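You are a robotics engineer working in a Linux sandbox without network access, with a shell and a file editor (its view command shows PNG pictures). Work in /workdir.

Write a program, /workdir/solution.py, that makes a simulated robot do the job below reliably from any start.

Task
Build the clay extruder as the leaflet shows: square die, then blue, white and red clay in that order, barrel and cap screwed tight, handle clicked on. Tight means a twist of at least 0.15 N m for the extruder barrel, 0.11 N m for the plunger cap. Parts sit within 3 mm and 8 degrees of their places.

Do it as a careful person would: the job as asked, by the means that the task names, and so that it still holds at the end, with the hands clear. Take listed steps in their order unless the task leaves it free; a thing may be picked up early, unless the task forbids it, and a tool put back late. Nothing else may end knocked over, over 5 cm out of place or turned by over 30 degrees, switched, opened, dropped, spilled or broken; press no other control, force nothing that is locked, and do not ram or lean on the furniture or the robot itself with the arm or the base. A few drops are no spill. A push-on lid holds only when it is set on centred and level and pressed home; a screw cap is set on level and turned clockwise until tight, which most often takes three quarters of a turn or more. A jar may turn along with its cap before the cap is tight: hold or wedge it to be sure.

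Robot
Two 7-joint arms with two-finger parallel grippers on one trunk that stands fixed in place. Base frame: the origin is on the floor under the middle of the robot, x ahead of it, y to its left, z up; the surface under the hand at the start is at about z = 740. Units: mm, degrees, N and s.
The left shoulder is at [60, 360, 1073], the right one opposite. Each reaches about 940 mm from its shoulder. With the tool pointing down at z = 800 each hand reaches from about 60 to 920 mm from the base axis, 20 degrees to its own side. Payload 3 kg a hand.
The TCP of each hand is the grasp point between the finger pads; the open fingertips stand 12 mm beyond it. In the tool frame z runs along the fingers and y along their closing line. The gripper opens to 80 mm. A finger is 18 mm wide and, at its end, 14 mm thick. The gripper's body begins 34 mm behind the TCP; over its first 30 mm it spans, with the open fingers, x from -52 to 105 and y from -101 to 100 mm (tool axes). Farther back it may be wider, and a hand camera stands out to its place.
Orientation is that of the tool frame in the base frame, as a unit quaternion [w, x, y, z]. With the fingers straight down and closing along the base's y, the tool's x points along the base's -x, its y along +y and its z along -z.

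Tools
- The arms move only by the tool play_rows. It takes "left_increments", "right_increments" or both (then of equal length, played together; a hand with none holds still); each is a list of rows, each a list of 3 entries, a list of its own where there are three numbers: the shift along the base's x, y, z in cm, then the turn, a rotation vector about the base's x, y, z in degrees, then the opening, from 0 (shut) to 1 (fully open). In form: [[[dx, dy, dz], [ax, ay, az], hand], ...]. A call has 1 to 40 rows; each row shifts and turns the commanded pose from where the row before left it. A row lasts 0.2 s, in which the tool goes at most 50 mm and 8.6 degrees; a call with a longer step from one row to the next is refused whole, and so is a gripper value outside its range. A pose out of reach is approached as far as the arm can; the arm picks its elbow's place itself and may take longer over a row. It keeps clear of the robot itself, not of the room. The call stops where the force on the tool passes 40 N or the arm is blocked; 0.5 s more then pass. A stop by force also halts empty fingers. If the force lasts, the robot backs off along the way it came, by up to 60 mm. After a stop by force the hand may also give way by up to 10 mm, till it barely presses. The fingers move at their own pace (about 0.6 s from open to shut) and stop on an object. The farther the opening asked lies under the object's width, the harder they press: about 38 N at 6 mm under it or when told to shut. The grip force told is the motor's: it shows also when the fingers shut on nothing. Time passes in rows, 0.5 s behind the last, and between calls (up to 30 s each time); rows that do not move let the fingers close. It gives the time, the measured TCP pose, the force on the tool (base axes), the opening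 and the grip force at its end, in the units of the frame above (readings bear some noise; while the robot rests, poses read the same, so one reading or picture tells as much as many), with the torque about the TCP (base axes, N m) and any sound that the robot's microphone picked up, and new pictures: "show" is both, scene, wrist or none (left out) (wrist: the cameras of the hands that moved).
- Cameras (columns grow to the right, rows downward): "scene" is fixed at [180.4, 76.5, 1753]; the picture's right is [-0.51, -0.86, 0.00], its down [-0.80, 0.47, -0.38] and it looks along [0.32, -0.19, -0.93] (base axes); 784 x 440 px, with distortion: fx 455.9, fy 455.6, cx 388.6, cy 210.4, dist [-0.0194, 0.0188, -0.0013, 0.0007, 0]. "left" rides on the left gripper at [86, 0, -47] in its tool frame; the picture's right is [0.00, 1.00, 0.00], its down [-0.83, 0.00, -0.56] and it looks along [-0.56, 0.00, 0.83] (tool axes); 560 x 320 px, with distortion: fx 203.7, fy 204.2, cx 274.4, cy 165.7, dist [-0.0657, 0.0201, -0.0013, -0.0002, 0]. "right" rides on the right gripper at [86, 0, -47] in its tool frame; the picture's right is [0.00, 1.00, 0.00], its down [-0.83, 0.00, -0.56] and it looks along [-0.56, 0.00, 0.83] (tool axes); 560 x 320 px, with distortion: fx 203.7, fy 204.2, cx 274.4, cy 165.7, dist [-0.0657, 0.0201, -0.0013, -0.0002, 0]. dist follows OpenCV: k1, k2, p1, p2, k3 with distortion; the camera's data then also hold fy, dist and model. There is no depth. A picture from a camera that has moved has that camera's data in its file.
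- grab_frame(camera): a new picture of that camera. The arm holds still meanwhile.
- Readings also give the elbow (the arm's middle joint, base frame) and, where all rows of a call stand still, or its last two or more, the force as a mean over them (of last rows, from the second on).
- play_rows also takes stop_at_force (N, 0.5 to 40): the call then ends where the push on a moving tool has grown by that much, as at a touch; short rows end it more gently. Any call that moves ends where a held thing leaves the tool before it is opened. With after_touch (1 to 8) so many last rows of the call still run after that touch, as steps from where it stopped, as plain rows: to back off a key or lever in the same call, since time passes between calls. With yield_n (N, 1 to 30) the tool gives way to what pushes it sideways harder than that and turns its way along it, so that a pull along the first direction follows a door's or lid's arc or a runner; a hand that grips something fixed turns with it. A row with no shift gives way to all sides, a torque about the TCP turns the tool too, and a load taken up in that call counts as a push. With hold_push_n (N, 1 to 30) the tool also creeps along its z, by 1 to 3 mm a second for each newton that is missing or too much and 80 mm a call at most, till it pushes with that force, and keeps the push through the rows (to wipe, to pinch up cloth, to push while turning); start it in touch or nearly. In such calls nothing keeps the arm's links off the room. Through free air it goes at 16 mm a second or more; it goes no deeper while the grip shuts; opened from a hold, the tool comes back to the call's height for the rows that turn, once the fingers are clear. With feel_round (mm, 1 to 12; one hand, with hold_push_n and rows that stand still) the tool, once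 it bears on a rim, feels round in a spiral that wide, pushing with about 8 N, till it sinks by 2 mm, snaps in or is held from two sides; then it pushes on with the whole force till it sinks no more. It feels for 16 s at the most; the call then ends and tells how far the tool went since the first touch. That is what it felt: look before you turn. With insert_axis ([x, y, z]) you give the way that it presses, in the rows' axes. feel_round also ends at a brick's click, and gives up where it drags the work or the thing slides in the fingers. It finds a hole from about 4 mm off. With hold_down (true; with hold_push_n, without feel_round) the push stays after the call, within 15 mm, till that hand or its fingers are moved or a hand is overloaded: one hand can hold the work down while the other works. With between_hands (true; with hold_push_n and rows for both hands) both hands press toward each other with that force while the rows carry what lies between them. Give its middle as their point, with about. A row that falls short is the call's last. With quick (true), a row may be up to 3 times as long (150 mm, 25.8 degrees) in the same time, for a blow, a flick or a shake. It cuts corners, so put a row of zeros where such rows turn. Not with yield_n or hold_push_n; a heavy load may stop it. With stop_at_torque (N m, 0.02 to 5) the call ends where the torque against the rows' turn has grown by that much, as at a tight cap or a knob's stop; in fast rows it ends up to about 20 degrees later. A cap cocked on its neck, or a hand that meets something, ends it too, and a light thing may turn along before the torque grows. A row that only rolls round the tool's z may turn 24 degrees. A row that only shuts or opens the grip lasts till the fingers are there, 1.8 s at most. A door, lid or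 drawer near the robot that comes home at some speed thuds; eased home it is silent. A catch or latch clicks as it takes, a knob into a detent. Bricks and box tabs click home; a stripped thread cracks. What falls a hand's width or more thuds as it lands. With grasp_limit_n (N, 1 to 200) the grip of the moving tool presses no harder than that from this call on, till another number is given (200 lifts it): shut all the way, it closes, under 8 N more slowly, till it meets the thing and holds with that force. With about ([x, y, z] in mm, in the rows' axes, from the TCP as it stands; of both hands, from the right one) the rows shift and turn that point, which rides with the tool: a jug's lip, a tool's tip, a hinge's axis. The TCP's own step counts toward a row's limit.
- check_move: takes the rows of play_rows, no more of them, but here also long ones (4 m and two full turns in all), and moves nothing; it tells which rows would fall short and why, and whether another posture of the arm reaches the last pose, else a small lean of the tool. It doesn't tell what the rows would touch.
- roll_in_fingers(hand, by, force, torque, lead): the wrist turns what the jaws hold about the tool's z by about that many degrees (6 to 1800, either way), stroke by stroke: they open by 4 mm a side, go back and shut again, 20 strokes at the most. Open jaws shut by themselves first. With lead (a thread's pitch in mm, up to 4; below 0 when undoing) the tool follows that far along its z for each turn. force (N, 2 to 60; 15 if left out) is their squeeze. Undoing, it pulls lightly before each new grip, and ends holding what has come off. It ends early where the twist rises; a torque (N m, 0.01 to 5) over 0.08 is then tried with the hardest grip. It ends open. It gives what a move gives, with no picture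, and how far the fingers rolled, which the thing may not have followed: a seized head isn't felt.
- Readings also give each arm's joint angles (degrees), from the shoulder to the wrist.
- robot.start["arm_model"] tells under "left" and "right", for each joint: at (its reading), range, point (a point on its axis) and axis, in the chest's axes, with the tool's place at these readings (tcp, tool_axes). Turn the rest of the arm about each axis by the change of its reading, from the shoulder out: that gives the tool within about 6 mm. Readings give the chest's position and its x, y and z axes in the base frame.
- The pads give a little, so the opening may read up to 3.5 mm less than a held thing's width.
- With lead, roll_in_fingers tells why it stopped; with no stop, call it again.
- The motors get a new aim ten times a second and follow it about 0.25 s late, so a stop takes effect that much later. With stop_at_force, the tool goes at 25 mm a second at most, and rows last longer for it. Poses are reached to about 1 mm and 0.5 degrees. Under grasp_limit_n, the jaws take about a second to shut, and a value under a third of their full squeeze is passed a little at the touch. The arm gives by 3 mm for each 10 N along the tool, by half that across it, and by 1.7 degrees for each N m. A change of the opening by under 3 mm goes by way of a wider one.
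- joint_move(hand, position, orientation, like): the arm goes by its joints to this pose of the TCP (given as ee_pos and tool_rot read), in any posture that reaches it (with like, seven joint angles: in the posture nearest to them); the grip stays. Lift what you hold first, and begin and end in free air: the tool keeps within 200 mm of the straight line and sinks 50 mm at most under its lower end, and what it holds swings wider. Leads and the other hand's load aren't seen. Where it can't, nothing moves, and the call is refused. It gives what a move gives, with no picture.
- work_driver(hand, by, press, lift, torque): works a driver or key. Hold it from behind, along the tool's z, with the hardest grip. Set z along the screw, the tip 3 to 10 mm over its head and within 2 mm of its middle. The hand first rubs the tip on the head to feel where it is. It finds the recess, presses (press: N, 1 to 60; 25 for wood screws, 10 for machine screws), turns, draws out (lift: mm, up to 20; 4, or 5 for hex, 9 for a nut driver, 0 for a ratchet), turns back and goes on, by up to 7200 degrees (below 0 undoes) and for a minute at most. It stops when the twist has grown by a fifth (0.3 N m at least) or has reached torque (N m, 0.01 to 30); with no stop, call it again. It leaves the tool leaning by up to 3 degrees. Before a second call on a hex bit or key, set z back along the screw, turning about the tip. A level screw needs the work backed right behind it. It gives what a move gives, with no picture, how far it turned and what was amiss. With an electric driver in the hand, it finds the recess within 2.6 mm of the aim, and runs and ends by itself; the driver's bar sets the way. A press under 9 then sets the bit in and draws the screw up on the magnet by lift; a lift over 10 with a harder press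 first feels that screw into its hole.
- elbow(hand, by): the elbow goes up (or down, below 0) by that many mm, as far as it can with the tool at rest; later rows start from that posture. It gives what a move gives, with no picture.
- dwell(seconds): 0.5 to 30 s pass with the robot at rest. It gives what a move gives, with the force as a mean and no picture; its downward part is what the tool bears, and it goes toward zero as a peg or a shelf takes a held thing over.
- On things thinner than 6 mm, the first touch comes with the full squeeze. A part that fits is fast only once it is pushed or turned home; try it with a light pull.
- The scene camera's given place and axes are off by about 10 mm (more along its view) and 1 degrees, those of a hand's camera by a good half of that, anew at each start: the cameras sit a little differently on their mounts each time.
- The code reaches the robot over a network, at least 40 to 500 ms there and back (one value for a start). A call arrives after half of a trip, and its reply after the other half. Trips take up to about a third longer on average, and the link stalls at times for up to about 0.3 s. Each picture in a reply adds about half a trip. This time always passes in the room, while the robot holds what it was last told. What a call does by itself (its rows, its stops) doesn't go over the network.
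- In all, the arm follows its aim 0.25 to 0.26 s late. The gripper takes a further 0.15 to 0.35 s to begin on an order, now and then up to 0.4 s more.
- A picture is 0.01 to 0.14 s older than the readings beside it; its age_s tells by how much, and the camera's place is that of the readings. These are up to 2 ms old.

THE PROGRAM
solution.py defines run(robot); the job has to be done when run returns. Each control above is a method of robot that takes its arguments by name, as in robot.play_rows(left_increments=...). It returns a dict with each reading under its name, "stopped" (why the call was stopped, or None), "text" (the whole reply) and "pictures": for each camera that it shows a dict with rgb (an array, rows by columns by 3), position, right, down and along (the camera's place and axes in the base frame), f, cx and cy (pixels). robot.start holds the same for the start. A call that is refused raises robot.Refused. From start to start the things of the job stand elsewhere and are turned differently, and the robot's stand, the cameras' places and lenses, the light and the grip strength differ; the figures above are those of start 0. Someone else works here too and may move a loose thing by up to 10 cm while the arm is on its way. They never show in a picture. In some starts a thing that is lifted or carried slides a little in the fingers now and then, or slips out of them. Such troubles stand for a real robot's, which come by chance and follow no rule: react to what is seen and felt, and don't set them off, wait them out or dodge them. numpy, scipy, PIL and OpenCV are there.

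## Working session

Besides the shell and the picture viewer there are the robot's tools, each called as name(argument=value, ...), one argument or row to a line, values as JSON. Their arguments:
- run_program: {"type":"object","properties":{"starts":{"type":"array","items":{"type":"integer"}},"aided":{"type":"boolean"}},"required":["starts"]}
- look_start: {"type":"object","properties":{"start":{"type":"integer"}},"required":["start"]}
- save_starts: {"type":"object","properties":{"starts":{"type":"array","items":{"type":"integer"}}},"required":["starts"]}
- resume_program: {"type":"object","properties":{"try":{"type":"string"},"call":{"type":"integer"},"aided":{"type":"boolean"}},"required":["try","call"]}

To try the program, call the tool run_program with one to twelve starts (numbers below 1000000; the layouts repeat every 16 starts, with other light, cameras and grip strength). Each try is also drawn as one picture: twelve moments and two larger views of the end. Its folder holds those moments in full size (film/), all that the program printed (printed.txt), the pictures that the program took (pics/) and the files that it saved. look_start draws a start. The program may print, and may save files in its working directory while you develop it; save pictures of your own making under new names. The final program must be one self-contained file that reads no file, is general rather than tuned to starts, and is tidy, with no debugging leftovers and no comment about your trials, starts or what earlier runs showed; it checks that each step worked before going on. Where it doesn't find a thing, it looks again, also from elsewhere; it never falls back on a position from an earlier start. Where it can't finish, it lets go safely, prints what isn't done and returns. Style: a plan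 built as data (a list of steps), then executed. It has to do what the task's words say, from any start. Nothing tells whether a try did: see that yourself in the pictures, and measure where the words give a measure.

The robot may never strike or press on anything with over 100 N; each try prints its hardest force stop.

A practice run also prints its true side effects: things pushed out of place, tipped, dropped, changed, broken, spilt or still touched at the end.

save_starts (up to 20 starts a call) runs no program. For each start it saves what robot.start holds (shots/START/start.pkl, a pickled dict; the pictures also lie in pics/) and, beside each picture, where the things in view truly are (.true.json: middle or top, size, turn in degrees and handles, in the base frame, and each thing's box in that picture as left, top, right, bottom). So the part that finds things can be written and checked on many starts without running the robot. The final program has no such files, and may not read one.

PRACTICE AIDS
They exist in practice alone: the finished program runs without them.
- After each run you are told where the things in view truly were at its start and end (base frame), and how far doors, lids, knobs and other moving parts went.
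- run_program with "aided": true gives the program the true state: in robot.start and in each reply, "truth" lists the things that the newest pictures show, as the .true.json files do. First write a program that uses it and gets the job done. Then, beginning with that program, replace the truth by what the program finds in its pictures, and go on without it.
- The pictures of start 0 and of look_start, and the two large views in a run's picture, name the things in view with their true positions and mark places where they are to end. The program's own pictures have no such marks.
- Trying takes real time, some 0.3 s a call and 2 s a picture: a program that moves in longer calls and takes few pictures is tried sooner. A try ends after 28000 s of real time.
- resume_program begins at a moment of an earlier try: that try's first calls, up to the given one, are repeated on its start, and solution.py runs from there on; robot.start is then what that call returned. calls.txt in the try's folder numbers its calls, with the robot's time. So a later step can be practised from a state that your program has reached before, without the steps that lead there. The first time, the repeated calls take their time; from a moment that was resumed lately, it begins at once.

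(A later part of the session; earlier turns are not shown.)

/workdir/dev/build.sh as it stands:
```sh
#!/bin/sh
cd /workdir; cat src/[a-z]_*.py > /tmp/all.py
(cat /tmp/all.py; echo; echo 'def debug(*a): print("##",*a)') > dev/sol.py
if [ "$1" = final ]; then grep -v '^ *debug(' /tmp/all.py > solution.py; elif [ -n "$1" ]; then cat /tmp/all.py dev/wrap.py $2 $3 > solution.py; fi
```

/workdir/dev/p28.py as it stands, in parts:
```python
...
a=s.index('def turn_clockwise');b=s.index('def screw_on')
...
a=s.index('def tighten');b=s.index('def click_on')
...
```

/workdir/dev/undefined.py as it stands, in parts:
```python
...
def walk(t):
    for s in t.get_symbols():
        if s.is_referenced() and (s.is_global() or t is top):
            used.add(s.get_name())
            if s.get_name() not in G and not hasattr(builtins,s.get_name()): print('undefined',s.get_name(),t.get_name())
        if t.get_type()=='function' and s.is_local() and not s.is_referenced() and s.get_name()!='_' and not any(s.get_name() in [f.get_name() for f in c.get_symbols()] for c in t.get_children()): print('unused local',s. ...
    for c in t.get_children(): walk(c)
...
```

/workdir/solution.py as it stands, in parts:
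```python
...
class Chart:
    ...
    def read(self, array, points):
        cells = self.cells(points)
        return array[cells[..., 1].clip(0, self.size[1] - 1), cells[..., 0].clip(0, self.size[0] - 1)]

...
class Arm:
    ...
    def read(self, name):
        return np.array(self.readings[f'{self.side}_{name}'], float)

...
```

run_program(
  starts=[112,113,115,118,120,122,124,125],
)

```text
start 112: the program ran to its end; ended at 779 s after 447 calls; force stops 0; side effects: none; picture: runs/036_start112/film.png
truly, at the start (base frame, mm): square die middle [506.0, 205.0, 761.0], turned -90.0 degrees; clay slug middle [552.0, 22.0, 750.0], turned -46.0 degrees; clay slug middle [671.0, -256.0, 750.0], turned -151.0 degrees; clay slug middle [395.0, -43.0, 750.0], turned -132.0 degrees; extruder barrel middle [586.0, 119.0, 802.0], turned -90.0 degrees; plunger cap middle [612.0, -238.0, 781.0], turned -78.0 degrees; tee handle middle [416.0, -228.0, 750.0], turned -84.0 degrees; leaf rod middle [525.0, 288.0, 763.0], turned -103.0 degrees; leaf rod middle [600.0, 347.0, 763.0], turned -91.0 degrees; triangle die middle [506.0, 148.0, 761.0], turned -90.0 degrees; leaf rod middle [525.0, 347.0, 763.0], turned -80.0 degrees; die board middle [546.0, 149.0, 755.0], turned -90.0 degrees; filler rod middle [605.0, 406.0, 763.0], turned -90.0 degrees; round die middle [506.0, 91.0, 761.0], turned -90.0 degrees; filler rod middle [525.0, 406.0, 763.0], turned -97.0 degrees; clay work tile middle [565.0, 405.0, 743.0], turned -90.0 degrees
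truly, at the end (base frame, mm): square die middle [560.0, -80.0, 785.0], turned -90.0 degrees; clay slug middle [561.0, -80.0, 798.0], turned -44.0 degrees; clay slug middle [560.0, -80.0, 818.0], turned -153.0 degrees; clay slug middle [561.0, -80.0, 838.0], turned -136.0 degrees; extruder barrel middle [560.0, -80.0, 840.0], turned -108.0 degrees; plunger cap middle [560.0, -80.0, 925.0], turned -77.0 degrees; tee handle middle [560.0, -80.0, 967.0], turned -90.0 degrees; filler rod middle [525.0, 406.0, 763.0], turned -97.0 degrees; leaf rod middle [525.0, 347.0, 763.0], turned -80.0 degrees; filler rod middle [525.0, 463.0, 763.0], turned -85.0 degrees; leaf rod middle [525.0, 288.0, 763.0], turned -103.0 degrees; filler rod middle [525.0, 520.0, 763.0], turned -102.0 degrees; small tile middle [525.0, -300.0, 743.0], turned -90.0 degrees; leaf rod middle [600.0, 347.0, 763.0], turned -91.0 degrees; filler rod middle [605.0, 406.0, 763.0], turned -90.0 degrees; clay work tile middle [565.0, 405.0, 743.0], turned -90.0 degrees
calls 447 real 625 cpu 58

start 113: the program ran to its end; ended at 890 s after 461 calls; force stops 0; side effects: none; picture: runs/036_start113/film.png
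truly, at the start (base frame, mm): square die middle [571.0, 251.0, 761.0], turned -89.0 degrees; clay slug middle [553.0, -64.0, 753.0], turned -156.0 degrees; clay slug middle [717.0, -77.0, 750.0], turned -53.0 degrees; clay slug middle [641.0, -130.0, 750.0], turned -26.0 degrees; extruder barrel middle [653.0, 166.0, 802.0], turned -89.0 degrees; plunger cap middle [569.0, 69.0, 781.0], turned -80.0 degrees; tee handle middle [677.0, -283.0, 750.0], turned 167.0 degrees; small tile middle [575.0, -250.0, 743.0], turned -90.0 degrees; triangle die middle [573.0, 194.0, 761.0], turned -89.0 degrees; leaf rod middle [575.0, 338.0, 763.0], turned -103.0 degrees; round die middle [574.0, 137.0, 761.0], turned -89.0 degrees; die board middle [613.0, 195.0, 755.0], turned -89.0 degrees; leaf rod middle [575.0, 397.0, 763.0], turned -80.0 degrees; leaf rod middle [650.0, 397.0, 763.0], turned -91.0 degrees; filler rod middle [575.0, 456.0, 763.0], turned -97.0 degrees; filler rod middle [655.0, 456.0, 763.0], turned -90.0 degrees
truly, at the end (base frame, mm): extruder barrel middle [610.0, -30.0, 840.0], turned -111.0 degrees; plunger cap middle [610.0, -30.0, 925.0], turned -140.0 degrees; tee handle middle [610.0, -30.0, 967.0], turned 90.0 degrees; leaf rod middle [575.0, 397.0, 763.0], turned -80.0 degrees; leaf rod middle [575.0, 338.0, 763.0], turned -103.0 degrees; filler rod middle [575.0, 456.0, 763.0], turned -97.0 degrees; filler rod middle [575.0, 513.0, 763.0], turned -85.0 degrees; leaf rod middle [650.0, 397.0, 763.0], turned -91.0 degrees; small tile middle [575.0, -250.0, 743.0], turned -90.0 degrees; clay work tile middle [615.0, 455.0, 743.0], turned -90.0 degrees; filler rod middle [575.0, 570.0, 763.0], turned -102.0 degrees; filler rod middle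 [655.0, 456.0, 763.0], turned -90.0 degrees; triangle die middle [573.0, 194.0, 761.0], turned -89.0 degrees; filler rod middle [655.0, 513.0, 763.0], turned -91.0 degrees; die board middle [613.0, 195.0, 755.0], turned -89.0 degrees; round die middle [574.0, 137.0, 761.0], turned -89.0 degrees
calls 461 real 686 cpu 61

start 115: the program ran to its end; ended at 1108 s after 533 calls; force stops 0; side effects: none; picture: runs/036_start115/film.png
truly, at the start (base frame, mm): square die middle [521.0, 237.0, 761.0], turned -91.0 degrees; clay slug middle [691.0, -20.0, 750.0], turned 89.0 degrees; clay slug middle [628.0, -121.0, 750.0], turned 104.0 degrees; clay slug middle [674.0, -108.0, 750.0], turned 56.0 degrees; extruder barrel middle [600.0, 149.0, 802.0], turned -91.0 degrees; plunger cap middle [502.0, -98.0, 781.0], turned -97.0 degrees; tee handle middle [664.0, -188.0, 750.0], turned 54.0 degrees; leaf rod middle [575.0, 338.0, 763.0], turned -103.0 degrees; leaf rod middle [575.0, 397.0, 763.0], turned -80.0 degrees; leaf rod middle [650.0, 397.0, 763.0], turned -91.0 degrees; filler rod middle [575.0, 456.0, 763.0], turned -97.0 degrees; filler rod middle [655.0, 456.0, 763.0], turned -90.0 degrees; clay work tile middle [615.0, 455.0, 743.0], turned -90.0 degrees; triangle die middle [520.0, 180.0, 761.0], turned -91.0 degrees; small tile middle [575.0, -250.0, 743.0], turned -90.0 degrees; die board middle [560.0, 179.0, 755.0], turned -91.0 degrees
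truly, at the end (base frame, mm): clay slug middle [611.0, -30.0, 818.0], turned 102.0 degrees; clay slug middle [610.0, -30.0, 838.0], turned 54.0 degrees; extruder barrel middle [610.0, -30.0, 840.0], turned -96.0 degrees; plunger cap middle [610.0, -30.0, 925.0], turned -103.0 degrees; tee handle middle [610.0, -30.0, 967.0], turned 90.0 degrees; leaf rod middle [575.0, 397.0, 763.0], turned -80.0 degrees; leaf rod middle [575.0, 338.0, 763.0], turned -103.0 degrees; filler rod middle [575.0, 456.0, 763.0], turned -97.0 degrees; filler rod middle [575.0, 513.0, 763.0], turned -85.0 degrees; leaf rod middle [650.0, 397.0, 763.0], turned -91.0 degrees; triangle die middle [520.0, 180.0, 761.0], turned -91.0 degrees; small tile middle [575.0, -250.0, 743.0], turned -90.0 degrees; clay work tile middle [615.0, 455.0, 743.0], turned -90.0 degrees; filler rod middle [575.0, 570.0, 763.0], turned -102.0 degrees; filler rod middle [655.0, 456.0, 763.0], turned -90.0 degrees; filler rod middle [655.0, 513.0, 763.0], turned -91.0 degrees
drop in the white clay: the white clay is no longer where it was
drop in the red clay: the red clay is no longer where it was
calls 533 real 807 cpu 75

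start 118: the program ran to its end; ended at 983 s after 464 calls; force stops 0; side effects: none; picture: runs/036_start118/film.png
truly, at the start (base frame, mm): square die middle [643.0, 189.0, 761.0], turned -79.0 degrees; clay slug middle [479.0, -43.0, 750.0], turned 1.0 degrees; clay slug middle [614.0, -120.0, 756.0], turned 98.0 degrees; clay slug middle [486.0, -376.0, 750.0], turned 150.0 degrees; extruder barrel middle [738.0, 118.0, 802.0], turned -79.0 degrees; plunger cap middle [581.0, -15.0, 781.0], turned -91.0 degrees; tee handle middle [767.0, -172.0, 750.0], turned 103.0 degrees; triangle die middle [654.0, 133.0, 761.0], turned -79.0 degrees; leaf rod middle [625.0, 338.0, 763.0], turned -103.0 degrees; small tile middle [622.0, -212.0, 743.0], turned -96.0 degrees; round die middle [665.0, 77.0, 761.0], turned -79.0 degrees; leaf rod middle [625.0, 397.0, 763.0], turned -80.0 degrees; die board middle [693.0, 140.0, 755.0], turned -79.0 degrees; leaf rod middle [700.0, 397.0, 763.0], turned -91.0 degrees; filler rod middle [625.0, 456.0, 763.0], turned -97.0 degrees; clay work tile middle [665.0, 455.0, 743.0], turned -90.0 degrees
truly, at the end (base frame, mm): extruder barrel middle [660.0, -30.0, 840.0], turned -93.0 degrees; plunger cap middle [660.0, -30.0, 925.0], turned -99.0 degrees; tee handle middle [660.0, -30.0, 967.0], turned 92.0 degrees; leaf rod middle [625.0, 397.0, 763.0], turned -80.0 degrees; leaf rod middle [625.0, 338.0, 763.0], turned -103.0 degrees; filler rod middle [625.0, 456.0, 763.0], turned -97.0 degrees; filler rod middle [625.0, 513.0, 763.0], turned -85.0 degrees; filler rod middle [625.0, 570.0, 763.0], turned -102.0 degrees; clay work tile middle [665.0, 455.0, 743.0], turned -90.0 degrees; leaf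 rod middle [700.0, 397.0, 763.0], turned -91.0 degrees; small tile middle [622.0, -212.0, 743.0], turned -96.0 degrees; filler rod middle [705.0, 456.0, 763.0], turned -90.0 degrees
drop in the blue clay: the blue clay is no longer where it was
calls 464 real 707 cpu 63

start 120: the program ran to its end; ended at 830 s after 462 calls; force stops 0; side effects: none; picture: runs/036_start120/film.png
truly, at the start (base frame, mm): square die middle [491.0, 202.0, 761.0], turned -86.0 degrees; clay slug middle [662.0, -210.0, 750.0], turned 50.0 degrees; clay slug middle [384.0, -205.0, 750.0], turned 36.0 degrees; clay slug middle [609.0, 2.0, 750.0], turned 25.0 degrees; extruder barrel middle [577.0, 120.0, 802.0], turned -86.0 degrees; plunger cap middle [663.0, -73.0, 781.0], turned 137.0 degrees; tee handle middle [749.0, -274.0, 750.0], turned 109.0 degrees; leaf rod middle [600.0, 347.0, 763.0], turned -91.0 degrees; leaf rod middle [525.0, 288.0, 763.0], turned -103.0 degrees; leaf rod middle [525.0, 347.0, 763.0], turned -80.0 degrees; filler rod middle [605.0, 406.0, 763.0], turned -90.0 degrees; small tile middle [525.0, -300.0, 743.0], turned -90.0 degrees; filler rod middle [525.0, 406.0, 763.0], turned -97.0 degrees; die board middle [535.0, 147.0, 755.0], turned -86.0 degrees; clay work tile middle [565.0, 405.0, 743.0], turned -90.0 degrees; triangle die middle [495.0, 145.0, 761.0], turned -86.0 degrees
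truly, at the end (base frame, mm): square die middle [560.0, -80.0, 785.0], turned -87.0 degrees; clay slug middle [560.0, -81.0, 798.0], turned 58.0 degrees; clay slug middle [560.0, -81.0, 818.0], turned 36.0 degrees; clay slug middle [560.0, -79.0, 838.0], turned 23.0 degrees; extruder barrel middle [560.0, -80.0, 840.0], turned -103.0 degrees; plunger cap middle [560.0, -80.0, 925.0], turned 130.0 degrees; tee handle middle [560.0, -80.0, 967.0], turned 90.0 degrees; filler rod middle [525.0, 406.0, 763.0], turned -97.0 degrees; leaf rod middle [525.0, 347.0, 763.0], turned -80.0 degrees; filler rod middle [525.0, 463.0, 763.0], turned -85.0 degrees; leaf rod middle [525.0, 288.0, 763.0], turned -103.0 degrees; filler rod middle [525.0, 520.0, 763.0], turned -102.0 degrees; small tile middle [525.0, -300.0, 743.0], turned -90.0 degrees; leaf rod middle [600.0, 347.0, 763.0], turned -91.0 degrees; filler rod middle [605.0, 406.0, 763.0], turned -90.0 degrees; clay work tile middle [565.0, 405.0, 743.0], turned -90.0 degrees
calls 462 real 681 cpu 63

start 122: the program ran to its end; ended at 839 s after 431 calls; force stops 0; side effects: none; picture: runs/036_start122/film.png
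truly, at the start (base frame, mm): square die middle [571.0, 201.0, 761.0], turned -112.0 degrees; clay slug middle [661.0, -418.0, 750.0], turned 132.0 degrees; clay slug middle [627.0, -277.0, 750.0], turned 73.0 degrees; clay slug middle [547.0, -203.0, 756.0], turned -53.0 degrees; extruder barrel middle [612.0, 90.0, 802.0], turned -112.0 degrees; plunger cap middle [657.0, -170.0, 781.0], turned 146.0 degrees; tee handle middle [679.0, -294.0, 750.0], turned 75.0 degrees; triangle die middle [549.0, 148.0, 761.0], turned -112.0 degrees; leaf rod middle [525.0, 288.0, 763.0], turned -103.0 degrees; die board middle [586.0, 133.0, 755.0], turned -112.0 degrees; leaf rod middle [600.0, 347.0, 763.0], turned -91.0 degrees; round die middle [527.0, 95.0, 761.0], turned -112.0 degrees; leaf rod middle [525.0, 347.0, 763.0], turned -80.0 degrees; small tile middle [520.0, -243.0, 743.0], turned -87.0 degrees; filler rod middle [605.0, 406.0, 763.0], turned -90.0 degrees; filler rod middle [525.0, 406.0, 763.0], turned -97.0 degrees
truly, at the end (base frame, mm): square die middle [560.0, -80.0, 785.0], turned -90.0 degrees; clay slug middle [560.0, -79.0, 838.0], turned -49.0 degrees; extruder barrel middle [560.0, -80.0, 840.0], turned -130.0 degrees; plunger cap middle [560.0, -80.0, 925.0], turned 145.0 degrees; tee handle middle [560.0, -80.0, 967.0], turned 90.0 degrees; filler rod middle [525.0, 406.0, 763.0], turned -97.0 degrees; leaf rod middle [525.0, 347.0, 763.0], turned -80.0 degrees; filler rod middle [525.0, 463.0, 763.0], turned -85.0 degrees; leaf rod middle [525.0, 288.0, 763.0], turned -103.0 degrees; filler rod middle [525.0, 520.0, 763.0], turned -102.0 degrees; leaf rod middle [600.0, 347.0, 763.0], turned -91.0 degrees; filler rod middle [605.0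, 406.0, 763.0], turned -90.0 degrees; clay work tile middle [565.0, 405.0, 743.0], turned -90.0 degrees; filler rod middle [605.0, 463.0, 763.0], turned -91.0 degrees; small tile middle [520.0, -243.0, 743.0], turned -87.0 degrees; filler rod middle [605.0, 520.0, 763.0], turned -93.0 degrees
calls 431 real 648 cpu 59

start 124: the program ran to its end; ended at 831 s after 488 calls; force stops 0; side effects: none; picture: runs/036_start124/film.png
truly, at the start (base frame, mm): square die middle [456.0, 210.0, 761.0], turned -91.0 degrees; clay slug middle [474.0, -10.0, 750.0], turned 99.0 degrees; clay slug middle [585.0, 28.0, 750.0], turned 69.0 degrees; clay slug middle [647.0, -27.0, 750.0], turned 130.0 degrees; extruder barrel middle [535.0, 122.0, 802.0], turned -91.0 degrees; plunger cap middle [340.0, -248.0, 781.0], turned 89.0 degrees; tee handle middle [620.0, -189.0, 750.0], turned 34.0 degrees; leaf rod middle [525.0, 288.0, 763.0], turned -103.0 degrees; triangle die middle [455.0, 153.0, 761.0], turned -91.0 degrees; leaf rod middle [525.0, 347.0, 763.0], turned -80.0 degrees; die board middle [495.0, 153.0, 755.0], turned -91.0 degrees; round die middle [454.0, 97.0, 761.0], turned -91.0 degrees; filler rod middle [525.0, 406.0, 763.0], turned -97.0 degrees; leaf rod middle [600.0, 347.0, 763.0], turned -91.0 degrees; filler rod middle [605.0, 406.0, 763.0], turned -90.0 degrees; clay work tile middle [565.0, 405.0, 743.0], turned -90.0 degrees
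truly, at the end (base frame, mm): extruder barrel middle [560.0, -80.0, 840.0], turned -106.0 degrees; plunger cap middle [560.0, -80.0, 925.0], turned 88.0 degrees; tee handle middle [560.0, -80.0, 967.0], turned 90.0 degrees; filler rod middle [525.0, 406.0, 763.0], turned -97.0 degrees; leaf rod middle [525.0, 347.0, 763.0], turned -80.0 degrees; filler rod middle [525.0, 463.0, 763.0], turned -85.0 degrees; leaf rod middle [525.0, 288.0, 763.0], turned -103.0 degrees; filler rod middle [525.0, 520.0, 763.0], turned -102.0 degrees; small tile middle [525.0, -300.0, 743.0], turned -90.0 degrees; leaf rod middle [600.0, 347.0, 763.0], turned -91.0 degrees; filler rod middle [605.0, 406.0, 763.0], turned -90.0 degrees; clay work tile middle [565.0, 405.0, 743.0], turned -90.0 degrees; filler rod middle [605.0, 463.0, 763.0], turned -91.0 degrees; filler rod middle [605.0, 520.0, 763.0], turned -93.0 degrees; triangle die middle [455.0, 153.0, 761.0], turned -91.0 degrees; die board middle [495.0, 153.0, 755.0], turned -91.0 degrees
calls 488 real 682 cpu 67

start 125: the program ran to its end; ended at 803 s after 465 calls; force stops 0; side effects: none; picture: runs/036_start125/film.png
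truly, at the start (base frame, mm): square die middle [608.0, 196.0, 761.0], turned -91.0 degrees; clay slug middle [506.0, -38.0, 750.0], turned -71.0 degrees; clay slug middle [779.0, -172.0, 750.0], turned -132.0 degrees; clay slug middle [692.0, -145.0, 750.0], turned 128.0 degrees; extruder barrel middle [686.0, 108.0, 802.0], turned -91.0 degrees; plunger cap middle [725.0, -92.0, 781.0], turned 21.0 degrees; tee handle middle [736.0, -292.0, 750.0], turned -30.0 degrees; small tile middle [575.0, -250.0, 743.0], turned -90.0 degrees; triangle die middle [607.0, 139.0, 761.0], turned -91.0 degrees; leaf rod middle [575.0, 338.0, 763.0], turned -103.0 degrees; die board middle [647.0, 139.0, 755.0], turned -91.0 degrees; round die middle [606.0, 82.0, 761.0], turned -91.0 degrees; leaf rod middle [650.0, 397.0, 763.0], turned -91.0 degrees; leaf rod middle [575.0, 397.0, 763.0], turned -80.0 degrees; filler rod middle [655.0, 456.0, 763.0], turned -90.0 degrees; filler rod middle [575.0, 456.0, 763.0], turned -97.0 degrees
truly, at the end (base frame, mm): square die middle [610.0, -30.0, 785.0], turned -90.0 degrees; clay slug middle [610.0, -31.0, 798.0], turned -77.0 degrees; clay slug middle [610.0, -30.0, 818.0], turned -134.0 degrees; clay slug middle [610.0, -29.0, 838.0], turned 148.0 degrees; extruder barrel middle [610.0, -30.0, 840.0], turned -108.0 degrees; plunger cap middle [610.0, -30.0, 925.0], turned 23.0 degrees; tee handle middle [610.0, -30.0, 967.0], turned -90.0 degrees; leaf rod middle [575.0, 397.0, 763.0], turned -80.0 degrees; leaf rod middle [575.0, 338.0, 763.0], turned -103.0 degrees; filler rod middle [575.0, 456.0, 763.0], turned -97.0 degrees; filler rod middle [575.0, 513.0, 763.0], turned -85.0 degrees; leaf rod middle [650.0, 397.0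, 763.0], turned -91.0 degrees; small tile middle [575.0, -250.0, 743.0], turned -90.0 degrees; clay work tile middle [615.0, 455.0, 743.0], turned -90.0 degrees; filler rod middle [575.0, 570.0, 763.0], turned -102.0 degrees; filler rod middle [655.0, 456.0, 763.0], turned -90.0 degrees
calls 465 real 634 cpu 58
```

```bash
cd /workdir/dev; python res.py $(cd ../runs; ls -d 036*); grep -h '## hole' ../runs/03[26]*/out.txt | sed 's/array//g' | cut -c1-90; ./build.sh final; grep -n -i -E 'debug|trial|start [0-9]|try [0-9]|TODO|open\(|pickle|truth' ../solution.py; python -m pyflakes ../solution.py 2>&1 | head; wc -l ../solution.py
```

```text
036_start112 refused 0 
   square:L c0.1 p0 hole0.97 barrel:L c0.1 p0 z2.3/0.91 z-1.3/0.91 blue:R c1.5 p0 [-1.32 -0.35 0.72] white:R c2.8 p15 (slid 0.7 7.6 0.73) [-0.47 -0.16 0.29] red:R c0.5 p0 felt [-0.78 0.42 0.32] cap:R c0.0 p0 z3.7/0.88 z-0.8/0.9 handle:R c1.0 p0 z-1.7/0.98
036_start113 refused 0 
   square:L c0.0 p0 hole0.97 barrel:L c0.0 p0 z3.3/0.94 z-1.3/0.96 blue:L c4.8 p0 [-1.23 -0.33 0.72] white:R c1.5 p0 [-0.45 -0.16 0.29] red:L c0.0 p0 [-0.75 0.39 0.32] cap:R c0.0 p0 z3.3/0.9 z-1.1/0.88 handle:R c0.2 p0 z-2.1/1.0
036_start115 refused 0 
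   square:L c0.0 p0 hole0.97 blue:R c5.2 p90 barrel:L c0.0 p0 z2.3/0.9 z-2.1/0.92 blue:R c8.6 p45 (slid 0.8 3.5 0.63) [-1.19 -0.36 0.73] white:L c2.1 p7 
  !the white clay is no longer where it was
   white:R c1.5 p0 [-0.4 -0.15 0.28] red:R c1.5 p0 
  !the red clay is no longer where it was
   red:R c7.5 p0 [-0.68 0.41 0.32] cap:R c0.0 p0 z3.4/0.87 z-1./0.9 handle:R c1.5 p7 z-2./0.85
036_start118 refused 0 
   square:L c0.0 p0 hole0.97 barrel:L c0.0 p0 felt z3.3/0.87 z-1.4/0.92 blue:R c0.0 p0 
  !the blue clay is no longer where it was
   blue:R c0.8 p7 felt [-1.36 -0.35 0.76] white:R c1.3 p15 (slid -0.0 7.0 0.63) [-0.52 -0.16 0.3 ] red:R c0.2 p0 [-0.84 0.41 0.35] cap:L c2.0 p8 (slid 7.4 -7.2 0.87) z2.9/0.86 z-1.3/0.84 handle:R c3.0 p7 z-2.4/1.0
036_start120 refused 0 
   square:L c0.1 p0 hole0.97 handle:R c6.5 p15 barrel:L c0.1 p0 z4./0.94 z-2.2/0.94 blue:R c1.5 p0 [-1.29 -0.34 0.73] white:R c1.3 p0 [-0.48 -0.16 0.3 ] red:R c2.4 p22 [-0.82 0.4  0.33] cap:R c1.5 p0 felt z3.4/0.89 z-0.8/0.86 handle:R c0.2 p0 felt z-1.5/0.99
036_start122 refused 0 
   square:L c0.1 p0 hole0.96 barrel:R c0.0 p0 z3.3/0.9 z-1.2/0.88 blue:R c0.0 p0 [-1.27 -0.35 0.76] white:R c0.0 p0 [-0.48 -0.16 0.29] red:R c1.5 p0 (slid -0.0 -6.1 0.71) [-0.79 0.4  0.34] cap:R c0.0 p0 z3.4/0.88 z-1./0.85 handle:R c2.5 p0 z-1.8/0.97
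036_start124 refused 0 
   square:L c0.3 p0 hole0.97 handle:R c5.6 p0 barrel:L c0.1 p0 z2.6/0.89 z-1.5/0.92 blue:R c0.0 p0 [-1.38 -0.34 0.74] white:R c0.0 p0 [-0.52 -0.16 0.29] red:R c2.0 p7 [-0.82 0.41 0.33] cap:L c2.8 p0 z3.4/0.86 z-0.6/0.84 handle:R c6.0 p8 z-1.7/0.91
036_start125 refused 0 
   square:L c0.0 p0 hole0.97 barrel:L c0.0 p0 z3.5/0.91 z-1./0.9 blue:R c0.0 p0 [-1.37 -0.37 0.79] white:R c0.0 p0 [-0.53 -0.17 0.3 ] red:R c2.0 p8 felt [-0.83 0.42 0.34] cap:R c0.0 p0 z3.7/0.9 z-0.8/0.89 handle:R c0.2 p0 z-1.8/0.99
## hole 0.97 [([-1. , -0. , -2.8]), ([-1.1,  0. ,  1.8]), ([-1. , -0. , 86.4])]
## hole 0.97 [([0.3, 0.2, 9.4]), ([0.3, 0.2, 9.5]), ([ 0.3,  0.2, 97.1])]
## hole 0.97 [([-0.4,  0.5, -1.1]), ([-0.4,  0.5, -0.9]), ([-0.4,  0.5, 88.6])]
## hole 0.97 [([0.4, 0.7, 1.2]), ([0.4, 0.7, 3.1]), ([ 0.4,  0.6, 86.6])]
## hole 0.97 [([-0.5, -0.1, -1.4]), ([-0.5, -0.1, -1.3]), ([-0.5, -0.1, 87.9])]
## hole 0.97 [([-0.2,  0.3, -0.2]), ([-0.2,  0.3,  0.8]), ([-0.2,  0.3, 89.8])]
## hole 0.97 [([-0.7,  0.8, -0.8]), ([-0.7,  0.8,  1. ]), ([-0.7,  0.8, 87.8])]
## hole 0.97 [([0.2, 0.1, 3. ]), ([0.2, 0.1, 3.1]), ([ 0.2,  0.2, 92.9])]
## hole 0.97 [([-0.1,  0.1, -0.3]), ([-0.1,  0.1,  1.2]), ([-0.1,  0.2, 88.5])]
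## hole 0.97 [([-0. , -0. ,  0.2]), ([-0. , -0. ,  1.3]), ([-0. , -0. , 89.2])]
## hole 0.97 [([-0.9,  0.8,  2.5]), ([-0.8,  0.8,  5.1]), ([-0.9,  0.8, 89. ])]
## hole 0.97 [([ 0. , -0. , -0.9]), ([0. , 0. , 0.8]), ([ 0. ,  0. , 88.5])]
## hole 0.97 [([-0.1,  0.1,  3.5]), ([-0.1,  0.1,  4.9]), ([-0.1,  0.1, 92.1])]
## hole 0.96 [([0.4, 0.5, 0.7]), ([0.4, 0.4, 1.5]), ([ 0.4,  0.5, 90.3])]
## hole 0.97 [([-0.5,  1.4, -0.1]), ([-0.5,  1.4,  3.5]), ([-0.5,  1.4, 86.3])]
## hole 0.97 [([-0.5,  0.3,  0.6]), ([-0.5,  0.3,  2.2]), ([-0.5,  0.3, 87.7])]
python3.13: No module named pyflakes
1657 ../solution.py
```

```bash
cd /workdir; grep -n -B3 -A2 '^ *debug(' src/*.py | grep -v '^--' | awk -F'[-:]' '{print}' | cut -c1-150 | head -0; python - <<'EOF'
import ast,re
s=open('/workdir/solution.py').read();t=ast.parse(s)
# names assigned in a function and never read in it (nested scopes included)
for f in ast.walk(t):
    if isinstance(f,ast.FunctionDef):
        st={n.id for n in ast.walk(f) if isinstance(n,ast.Name) and isinstance(n.ctx,ast.Store)}|{a.arg for a in f.args.args}
        ld={n.id for n in ast.walk(f) if isinstance(n,ast.Name) and isinstance(n.ctx,ast.Load)}
        if st-ld-{'_','self'}: print(f.name,st-ld-{'_','self'})
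top=[n.id for a in t.body if isinstance(a,ast.Assign) for x in a.targets for n in ast.walk(x) if isinstance(n,ast.Name)]+[a.name for a in t.body if isinstance(a,(ast.FunctionDef,ast.ClassDef))]+[x.asname or x.name for a in t.body if isinstance(a,(ast.Import,ast.ImportFrom)) for x in a.names]
print([n for n in top if len(re.findall(r'\b'+n+r'\b',s))<2])
EOF
```

```text
['run']
```

run_program(
  starts=[130,131,133,135,137,138,142,143],
)

```text
start 130: the program ran to its end; ended at 881 s after 506 calls; force stops 0; side effects: none; picture: runs/037_start130/film.png
truly, at the start (base frame, mm): square die middle [574.0, 191.0, 761.0], turned -77.0 degrees; clay slug middle [825.0, 7.0, 750.0], turned 45.0 degrees; clay slug middle [896.0, -370.0, 750.0], turned -145.0 degrees; clay slug middle [765.0, -186.0, 750.0], turned 93.0 degrees; extruder barrel middle [672.0, 125.0, 802.0], turned -77.0 degrees; plunger cap middle [825.0, -123.0, 781.0], turned 5.0 degrees; tee handle middle [702.0, -99.0, 750.0], turned -17.0 degrees; triangle die middle [587.0, 136.0, 761.0], turned -77.0 degrees; die board middle [626.0, 145.0, 755.0], turned -77.0 degrees; round die middle [600.0, 80.0, 761.0], turned -77.0 degrees; small tile middle [675.0, -250.0, 743.0], turned -90.0 degrees; leaf rod middle [675.0, 338.0, 763.0], turned -103.0 degrees; leaf rod middle [675.0, 397.0, 763.0], turned -80.0 degrees; leaf rod middle [750.0, 397.0, 763.0], turned -91.0 degrees; filler rod middle [675.0, 456.0, 763.0], turned -97.0 degrees; filler rod middle [755.0, 456.0, 763.0], turned -90.0 degrees
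truly, at the end (base frame, mm): square die middle [710.0, -30.0, 785.0], turned -90.0 degrees; clay slug middle [709.0, -30.0, 818.0], turned -172.0 degrees; clay slug middle [710.0, -29.0, 838.0], turned 101.0 degrees; extruder barrel middle [710.0, -30.0, 840.0], turned -99.0 degrees; plunger cap middle [710.0, -30.0, 925.0], turned 8.0 degrees; tee handle middle [710.0, -30.0, 967.0], turned -90.0 degrees; leaf rod middle [675.0, 397.0, 763.0], turned -80.0 degrees; leaf rod middle [675.0, 338.0, 763.0], turned -103.0 degrees; filler rod middle [675.0, 456.0, 763.0], turned -97.0 degrees; filler rod middle [675.0, 513.0, 763.0], turned -85.0 degrees; triangle die middle [587.0, 136.0, 761.0], turned -77.0 degrees

start 131: the program ran to its end; ended at 979 s after 284 calls; force stops 0; side effects: none; picture: runs/037_start131/film.png
truly, at the start (base frame, mm): square die middle [521.0, 237.0, 761.0], turned -91.0 degrees; clay slug middle [691.0, -20.0, 750.0], turned 89.0 degrees; clay slug middle [628.0, -121.0, 750.0], turned 104.0 degrees; clay slug middle [674.0, -108.0, 750.0], turned 56.0 degrees; extruder barrel middle [600.0, 149.0, 802.0], turned -91.0 degrees; plunger cap middle [502.0, -98.0, 781.0], turned -97.0 degrees; tee handle middle [664.0, -188.0, 750.0], turned 54.0 degrees; triangle die middle [520.0, 180.0, 761.0], turned -91.0 degrees; round die middle [520.0, 123.0, 761.0], turned -91.0 degrees; die board middle [560.0, 179.0, 755.0], turned -91.0 degrees; leaf rod middle [575.0, 338.0, 763.0], turned -103.0 degrees; small tile middle [575.0, -250.0, 743.0], turned -90.0 degrees; leaf rod middle [575.0, 397.0, 763.0], turned -80.0 degrees; leaf rod middle [650.0, 397.0, 763.0], turned -91.0 degrees; filler rod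 middle [575.0, 456.0, 763.0], turned -97.0 degrees; clay work tile middle [615.0, 455.0, 743.0], turned -90.0 degrees
truly, at the end (base frame, mm): square die middle [610.0, -29.0, 785.0], turned -92.0 degrees; clay slug middle [745.0, 66.0, 750.0], turned -65.0 degrees; clay slug middle [628.0, -121.0, 750.0], turned 104.0 degrees; clay slug middle [674.0, -108.0, 750.0], turned 56.0 degrees; extruder barrel middle [610.0, -30.0, 840.0], turned -104.0 degrees; plunger cap middle [502.0, -98.0, 781.0], turned -97.0 degrees; tee handle middle [664.0, -188.0, 750.0], turned 54.0 degrees; leaf rod middle [575.0, 397.0, 763.0], turned -80.0 degrees; leaf rod middle [575.0, 338.0, 763.0], turned -103.0 degrees; filler rod middle [575.0, 456.0, 763.0], turned -97.0 degrees; filler rod middle [575.0, 513.0, 763.0], turned -85.0 degrees; leaf rod middle [650.0, 397.0, 763.0], turned -91.0 degrees; triangle die middle [520.0, 180.0, 761.0], turned -91.0 degrees; small tile middle [575.0, -250.0, 743.0], turned -90.0 degrees; clay work tile middle [615.0, 455.0, 743.0], turned -90.0 degrees; filler rod middle [575.0, 570.0, 763.0], turned -102.0 degrees
clear the way: the blue clay is no longer where it was
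clear the way: the blue clay lies where it cannot be gripped
clear the way: the blue clay lies where it cannot be gripped
clear the way: the blue clay lies where it cannot be gripped
clear the way: the blue clay lies where it cannot be gripped
clear the way: the blue clay lies where it cannot be gripped
drop in the blue clay: the blue clay lies where it cannot be gripped
drop in the blue clay: the blue clay lies where it cannot be gripped
drop in the blue clay: the blue clay lies where it cannot be gripped
drop in the blue clay: the blue clay lies where it cannot be gripped
drop in the blue clay: the blue clay lies where it cannot be gripped
drop in the blue clay: the blue clay lies where it cannot be gripped
Not done: drop in the blue clay; drop in the white clay; drop in the red clay; screw the cap on; tighten the cap and the barrel; click the handle on

start 133: the program ran to its end; ended at 797 s after 446 calls; force stops 0; side effects: none; picture: runs/037_start133/film.png
truly, at the start (base frame, mm): square die middle [574.0, 220.0, 761.0], turned -96.0 degrees; clay slug middle [754.0, -46.0, 750.0], turned -73.0 degrees; clay slug middle [728.0, -156.0, 750.0], turned -28.0 degrees; clay slug middle [488.0, -331.0, 750.0], turned -32.0 degrees; extruder barrel middle [644.0, 124.0, 802.0], turned -96.0 degrees; plunger cap middle [481.0, -55.0, 781.0], turned 35.0 degrees; tee handle middle [457.0, -263.0, 750.0], turned 137.0 degrees; small tile middle [575.0, -250.0, 743.0], turned -90.0 degrees; triangle die middle [568.0, 163.0, 761.0], turned -96.0 degrees; round die middle [562.0, 106.0, 761.0], turned -96.0 degrees; leaf rod middle [575.0, 338.0, 763.0], turned -103.0 degrees; die board middle [608.0, 159.0, 755.0], turned -96.0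 degrees; leaf rod middle [575.0, 397.0, 763.0], turned -80.0 degrees; leaf rod middle [650.0, 397.0, 763.0], turned -91.0 degrees; filler rod middle [575.0, 456.0, 763.0], turned -97.0 degrees; filler rod middle [655.0, 456.0, 763.0], turned -90.0 degrees
truly, at the end (base frame, mm): square die middle [610.0, -30.0, 785.0], turned -90.0 degrees; clay slug middle [610.0, -30.0, 798.0], turned -80.0 degrees; clay slug middle [610.0, -30.0, 818.0], turned -23.0 degrees; extruder barrel middle [610.0, -30.0, 840.0], turned -119.0 degrees; plunger cap middle [610.0, -30.0, 925.0], turned 23.0 degrees; tee handle middle [610.0, -30.0, 967.0], turned 90.0 degrees; leaf rod middle [575.0, 397.0, 763.0], turned -80.0 degrees; leaf rod middle [575.0, 338.0, 763.0], turned -103.0 degrees; filler rod middle [575.0, 456.0, 763.0], turned -97.0 degrees; filler rod middle [575.0, 513.0, 763.0], turned -85.0 degrees; leaf rod middle [650.0, 397.0, 763.0], turned -91.0 degrees; small tile middle [575.0, -250.0, 743.0], turned -90.0 degrees; clay work tile middle [615.0, 455.0, 743.0], turned -90.0 degrees; filler rod middle [575.0, 570.0, 763.0], turned -102.0 degrees; filler rod middle [655.0, 456.0, 763.0], turned -90.0 degrees; filler rod middle [655.0, 513.0, 763.0], turned -91.0 degrees

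start 135: the program ran to its end; ended at 842 s after 471 calls; force stops 0; side effects: none; picture: runs/037_start135/film.png
truly, at the start (base frame, mm): square die middle [763.0, 162.0, 761.0], turned -102.0 degrees; clay slug middle [844.0, -220.0, 750.0], turned 9.0 degrees; clay slug middle [840.0, -290.0, 750.0], turned -153.0 degrees; clay slug middle [811.0, -387.0, 750.0], turned 142.0 degrees; extruder barrel middle [824.0, 61.0, 802.0], turned -102.0 degrees; plunger cap middle [862.0, -70.0, 781.0], turned 33.0 degrees; tee handle middle [668.0, -70.0, 750.0], turned 136.0 degrees; leaf rod middle [725.0, 238.0, 763.0], turned -103.0 degrees; leaf rod middle [725.0, 297.0, 763.0], turned -80.0 degrees; triangle die middle [752.0, 106.0, 761.0], turned -102.0 degrees; round die middle [740.0, 51.0, 761.0], turned -102.0 degrees; filler rod middle [725.0, 356.0, 763.0], turned -97.0 degrees; leaf rod middle [800.0, 297.0, 763.0], turned -91.0 degrees; die board middle [791.0, 98.0, 755.0], turned -102.0 degrees; filler rod middle [725.0, 413.0, 763.0], turned -85.0 degrees; clay work tile middle [765.0, 355.0, 743.0], turned -90.0 degrees
truly, at the end (base frame, mm): square die middle [760.0, -130.0, 785.0], turned 1.0 degrees; clay slug middle [760.0, -130.0, 798.0], turned 6.0 degrees; clay slug middle [760.0, -130.0, 818.0], turned -148.0 degrees; clay slug middle [760.0, -130.0, 838.0], turned 117.0 degrees; extruder barrel middle [760.0, -130.0, 840.0], turned -99.0 degrees; plunger cap middle [760.0, -130.0, 925.0], turned -6.0 degrees; tee handle middle [760.0, -130.0, 967.0], turned -90.0 degrees; filler rod middle [725.0, 413.0, 763.0], turned -85.0 degrees; filler rod middle [725.0, 356.0, 763.0], turned -97.0 degrees

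start 137: the program ran to its end; ended at 965 s after 490 calls; force stops 0; side effects: none; picture: runs/037_start137/film.png
truly, at the start (base frame, mm): square die middle [535.0, 206.0, 761.0], turned -94.0 degrees; clay slug middle [679.0, -302.0, 750.0], turned 44.0 degrees; clay slug middle [675.0, -185.0, 750.0], turned -10.0 degrees; clay slug middle [478.0, -343.0, 750.0], turned 91.0 degrees; extruder barrel middle [609.0, 114.0, 802.0], turned -94.0 degrees; plunger cap middle [529.0, -195.0, 781.0], turned 82.0 degrees; tee handle middle [368.0, -262.0, 750.0], turned 96.0 degrees; leaf rod middle [600.0, 347.0, 763.0], turned -91.0 degrees; leaf rod middle [525.0, 288.0, 763.0], turned -103.0 degrees; filler rod middle [605.0, 406.0, 763.0], turned -90.0 degrees; leaf rod middle [525.0, 347.0, 763.0], turned -80.0 degrees; small tile middle [539.0, -339.0, 743.0], turned -86.0 degrees; triangle die middle [532.0, 149.0, 761.0], turned -94.0 degrees; filler rod middle [525.0, 406.0, 763.0], turned -97.0 degrees; die board middle [571.0, 147.0, 755.0], turned -94.0 degrees; clay work tile middle [565.0, 405.0, 743.0], turned -90.0 degrees
truly, at the end (base frame, mm): square die middle [561.0, -79.0, 785.0], turned -92.0 degrees; clay slug middle [561.0, -79.0, 798.0], turned 45.0 degrees; clay slug middle [561.0, -80.0, 818.0], turned -10.0 degrees; clay slug middle [560.0, -80.0, 838.0], turned -55.0 degrees; extruder barrel middle [560.0, -80.0, 840.0], turned -114.0 degrees; plunger cap middle [560.0, -80.0, 925.0], turned 69.0 degrees; tee handle middle [560.0, -80.0, 967.0], turned 90.0 degrees; filler rod middle [525.0, 406.0, 763.0], turned -97.0 degrees; leaf rod middle [525.0, 347.0, 763.0], turned -80.0 degrees; filler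 rod middle [525.0, 463.0, 763.0], turned -85.0 degrees; leaf rod middle [525.0, 288.0, 763.0], turned -103.0 degrees; filler rod middle [525.0, 520.0, 763.0], turned -102.0 degrees; small tile middle [539.0, -339.0, 743.0], turned -86.0 degrees; leaf rod middle [600.0, 347.0, 763.0], turned -91.0 degrees; filler rod middle [605.0, 406.0, 763.0], turned -90.0 degrees; clay work tile middle [565.0, 405.0, 743.0], turned -90.0 degrees

start 138: the program ran to its end; ended at 794 s after 434 calls; force stops 0; side effects: none; picture: runs/037_start138/film.png
truly, at the start (base frame, mm): square die middle [571.0, 201.0, 761.0], turned -112.0 degrees; clay slug middle [661.0, -418.0, 750.0], turned 132.0 degrees; clay slug middle [627.0, -277.0, 750.0], turned 73.0 degrees; clay slug middle [547.0, -203.0, 756.0], turned -53.0 degrees; extruder barrel middle [612.0, 90.0, 802.0], turned -112.0 degrees; plunger cap middle [657.0, -170.0, 781.0], turned 146.0 degrees; tee handle middle [679.0, -294.0, 750.0], turned 75.0 degrees; triangle die middle [549.0, 148.0, 761.0], turned -112.0 degrees; die board middle [586.0, 133.0, 755.0], turned -112.0 degrees; leaf rod middle [600.0, 347.0, 763.0], turned -91.0 degrees; leaf rod middle [525.0, 288.0, 763.0], turned -103.0 degrees; small tile middle [520.0, -243.0, 743.0], turned -87.0 degrees; round die middle [527.0, 95.0, 761.0], turned -112.0 degrees; leaf rod middle [525.0, 347.0, 763.0], turned -80.0 degrees; filler rod middle [605.0, 406.0, 763.0], turned -90.0 degrees; filler rod middle [525.0, 406.0, 763.0], turned -97.0 degrees
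truly, at the end (base frame, mm): square die middle [560.0, -80.0, 785.0], turned -90.0 degrees; clay slug middle [560.0, -80.0, 798.0], turned 134.0 degrees; clay slug middle [560.0, -80.0, 838.0], turned -46.0 degrees; extruder barrel middle [560.0, -80.0, 840.0], turned -125.0 degrees; plunger cap middle [560.0, -80.0, 925.0], turned 138.0 degrees; tee handle middle [560.0, -80.0, 967.0], turned 91.0 degrees; filler rod middle [525.0, 406.0, 763.0], turned -97.0 degrees; leaf rod middle [525.0, 347.0, 763.0], turned -80.0 degrees; filler rod middle [525.0, 463.0, 763.0], turned -85.0 degrees; leaf rod middle [525.0, 288.0, 763.0], turned -103.0 degrees; filler rod middle [525.0, 520.0, 763.0], turned -102.0 degrees; leaf rod middle [600.0, 347.0, 763.0], turned -91.0 degrees; filler rod middle [605.0, 406.0, 763.0], turned -90.0 degrees; clay work tile middle [565.0, 405.0, 743.0], turned -90.0 degrees; filler rod middle [605.0, 463.0, 763.0], turned -91.0 degrees; small tile middle [520.0, -243.0, 743.0], turned -87.0 degrees

start 142: the program ran to its end; ended at 2591 s after 1187 calls; force stops 0; side effects: none; picture: runs/037_start142/film.png
truly, at the start (base frame, mm): square die middle [560.0, 221.0, 761.0], turned -95.0 degrees; clay slug middle [813.0, -39.0, 750.0], turned -21.0 degrees; clay slug middle [718.0, -403.0, 750.0], turned -7.0 degrees; clay slug middle [662.0, -126.0, 750.0], turned 91.0 degrees; extruder barrel middle [632.0, 128.0, 802.0], turned -95.0 degrees; plunger cap middle [808.0, -144.0, 781.0], turned 153.0 degrees; tee handle middle [813.0, -244.0, 750.0], turned 73.0 degrees; triangle die middle [555.0, 164.0, 761.0], turned -95.0 degrees; small tile middle [675.0, -250.0, 743.0], turned -90.0 degrees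; die board middle [595.0, 161.0, 755.0], turned -95.0 degrees; leaf rod middle [675.0, 338.0, 763.0], turned -103.0 degrees; round die middle [550.0, 108.0, 761.0], turned -95.0 degrees; leaf rod middle [675.0, 397.0, 763.0], turned -80.0 degrees; leaf rod middle [750.0, 397.0, 763.0], turned -91.0 degrees; filler rod middle [675.0, 456.0, 763.0], turned -97.0 degrees; filler rod middle [755.0, 456.0, 763.0], turned -90.0 degrees
truly, at the end (base frame, mm): clay slug middle [710.0, -30.0, 838.0], turned 75.0 degrees; extruder barrel middle [710.0, -30.0, 840.0], turned -135.0 degrees; plunger cap middle [710.0, -30.0, 925.0], turned 133.0 degrees; tee handle middle [813.0, -244.0, 750.0], turned 73.0 degrees; leaf rod middle [675.0, 397.0, 763.0], turned -80.0 degrees; leaf rod middle [675.0, 338.0, 763.0], turned -103.0 degrees; triangle die middle [555.0, 164.0, 761.0], turned -95.0 degrees; filler rod middle [675.0, 456.0, 763.0], turned -97.0 degrees; filler rod middle [675.0, 513.0, 763.0], turned -85.0 degrees; die board middle [595.0, 161.0, 755.0], turned -95.0 degrees; round die middle [550.0, 108.0, 761.0], turned -95.0 degrees
screw the barrel in: the barrel slipped out of the fingers
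drop in the red clay: the red clay is no longer where it was
tighten the cap and the barrel: the cap does not get tight
tighten the cap and the barrel: the cap does not get tight
tighten the cap and the barrel: the cap does not get tight
tighten the cap and the barrel: the cap does not get tight
tighten the cap and the barrel: the cap does not get tight
tighten the cap and the barrel: the cap does not get tight
Not done: tighten the cap and the barrel; click the handle on

start 143: the program ran to its end; ended at 807 s after 465 calls; force stops 0; side effects: none; picture: runs/037_start143/film.png
truly, at the start (base frame, mm): square die middle [416.0, 197.0, 761.0], turned -97.0 degrees; clay slug middle [461.0, -457.0, 750.0], turned -116.0 degrees; clay slug middle [543.0, -199.0, 750.0], turned 44.0 degrees; clay slug middle [479.0, -287.0, 756.0], turned 91.0 degrees; extruder barrel middle [484.0, 101.0, 802.0], turned -97.0 degrees; plunger cap middle [434.0, -19.0, 781.0], turned 109.0 degrees; tee handle middle [606.0, -174.0, 750.0], turned 84.0 degrees; leaf rod middle [525.0, 288.0, 763.0], turned -103.0 degrees; leaf rod middle [525.0, 347.0, 763.0], turned -80.0 degrees; triangle die middle [409.0, 140.0, 761.0], turned -97.0 degrees; die board middle [449.0, 135.0, 755.0], turned -97.0 degrees; leaf rod middle [600.0, 347.0, 763.0], turned -91.0 degrees; round die middle [402.0, 84.0, 761.0], turned -97.0 degrees; filler rod middle [525.0, 406.0, 763.0], turned -97.0 degrees; filler rod middle [605.0, 406.0, 763.0], turned -90.0 degrees; clay work tile middle [565.0, 405.0, 743.0], turned -90.0 degrees
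truly, at the end (base frame, mm): square die middle [560.0, -80.0, 785.0], turned -86.0 degrees; clay slug middle [560.0, -80.0, 798.0], turned -89.0 degrees; extruder barrel middle [560.0, -80.0, 840.0], turned -115.0 degrees; plunger cap middle [560.0, -80.0, 925.0], turned 98.0 degrees; tee handle middle [560.0, -80.0, 967.0], turned 90.0 degrees; filler rod middle [525.0, 406.0, 763.0], turned -97.0 degrees; leaf rod middle [525.0, 347.0, 763.0], turned -80.0 degrees; filler rod middle [525.0, 463.0, 763.0], turned -85.0 degrees; leaf rod middle [525.0, 288.0, 763.0], turned -103.0 degrees; filler rod middle [525.0, 520.0, 763.0], turned -102.0 degrees; small tile middle [419.0, -244.0, 743.0], turned -54.0 degrees; leaf rod middle [600.0, 347.0, 763.0], turned -91.0 degrees; filler rod middle [605.0, 406.0, 763.0], turned -90.0 degrees; clay work tile middle [565.0, 405.0, 743.0], turned -90.0 degrees; filler rod middle [605.0, 463.0, 763.0], turned -91.0 degrees; filler rod middle [605.0, 520.0, 763.0], turned -93.0 degrees
```

```bash
cd /workdir/dev; ls ../runs/037_start131 ../runs/037_start131/pics | head -30 | tr '\n' ' '; ls ../runs/037_start131/pics | wc -l; cat ../runs/037_start131/pics/$(ls ../runs/037_start131/pics | grep json | tail -1); awk '{print}' ../runs/037_start142/calls.txt | sed -n '470,545p' | awk '{printf "%s:%s:%s ",$1,$2,substr($4,1,2)}'
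```

```text
../runs/037_start131: calls.txt film film.png pics printed.txt solution.py  ../runs/037_start131/pics: 000_left.json 000_left.png 000_right.json 000_right.png 000_scene.json 000_scene.png 004_right.json 004_right.png 006_right.json 006_right.png 008_right.json 008_right.png 011_right.json 011_right.png 013_right.json 013_right.png 015_right.json 015_right.png 020_left.json 020_left.png 022_left.json 146
{"position": [647.1, 119.9, 848.3], "right": [0.4976, 0.8675, 0.0039], "down": [0.5641, -0.327, 0.7583], "along": [0.659, -0.375, -0.652], "f": 203.7, "cx": 274.4, "cy": 165.7, "fy": 204.2, "dist": [-0.0657, 0.0201, -0.0013, -0.0002, 0], "model": "radial", "age_s": 0.028}470:945.4:pl 471:946.4:pl 472:947.4:pl 473:948.5:pl 474:949.5:pl 475:950.5:pl 476:951.5:pl 477:952.6:pl 478:953.6:pl 479:955.6:pl 480:961.3:pl 481:963.5:pl 482:965.6:pl 483:970.0:jo 484:972.4:pl 485:973.6:pl 486:974.6:pl 487:976.4:pl 488:978.3:pl 489:980.2:pl 490:982.5:pl 491:984.1:jo 492:984.5:gr 493:989.0:jo 494:989.3:gr 495:991.7:pl 496:996.9:jo 497:1001.5:pl 498:1002.5:pl 499:1003.5:pl 500:1004.6:pl 501:1006.4:pl 502:1014.4:pl 503:1016.5:pl 504:1018.0:pl 505:1019.5:pl 506:1021.6:jo 507:1026.2:pl 508:1027.3:pl 509:1028.3:pl 510:1029.3:pl 511:1030.4:pl 512:1031.4:pl 513:1032.5:pl 514:1034.3:pl 515:1043.1:pl 516:1045.0:pl 517:1046.4:pl 518:1047.8:pl 519:1049.9:jo 520:1054.5:pl 521:1055.6:pl 522:1056.6:pl 523:1058.7:pl 524:1067.5:pl 525:1069.7:pl 526:1071.2:pl 527:1072.6:pl 528:1074.7:jo 529:1079.3:pl 530:1080.4:pl 531:1081.4:pl 532:1083.4:pl 533:1092.7:pl 534:1095.3:pl 535:1097.0:pl 536:1098.4:pl 537:1100.5:jo 538:1105.2:pl 539:1106.2:pl 540:1107.2:pl 541:1109.0:pl 542:1116.7:pl 543:1118.5:pl 544:1119.9:pl 545:1121.4:pl 
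```

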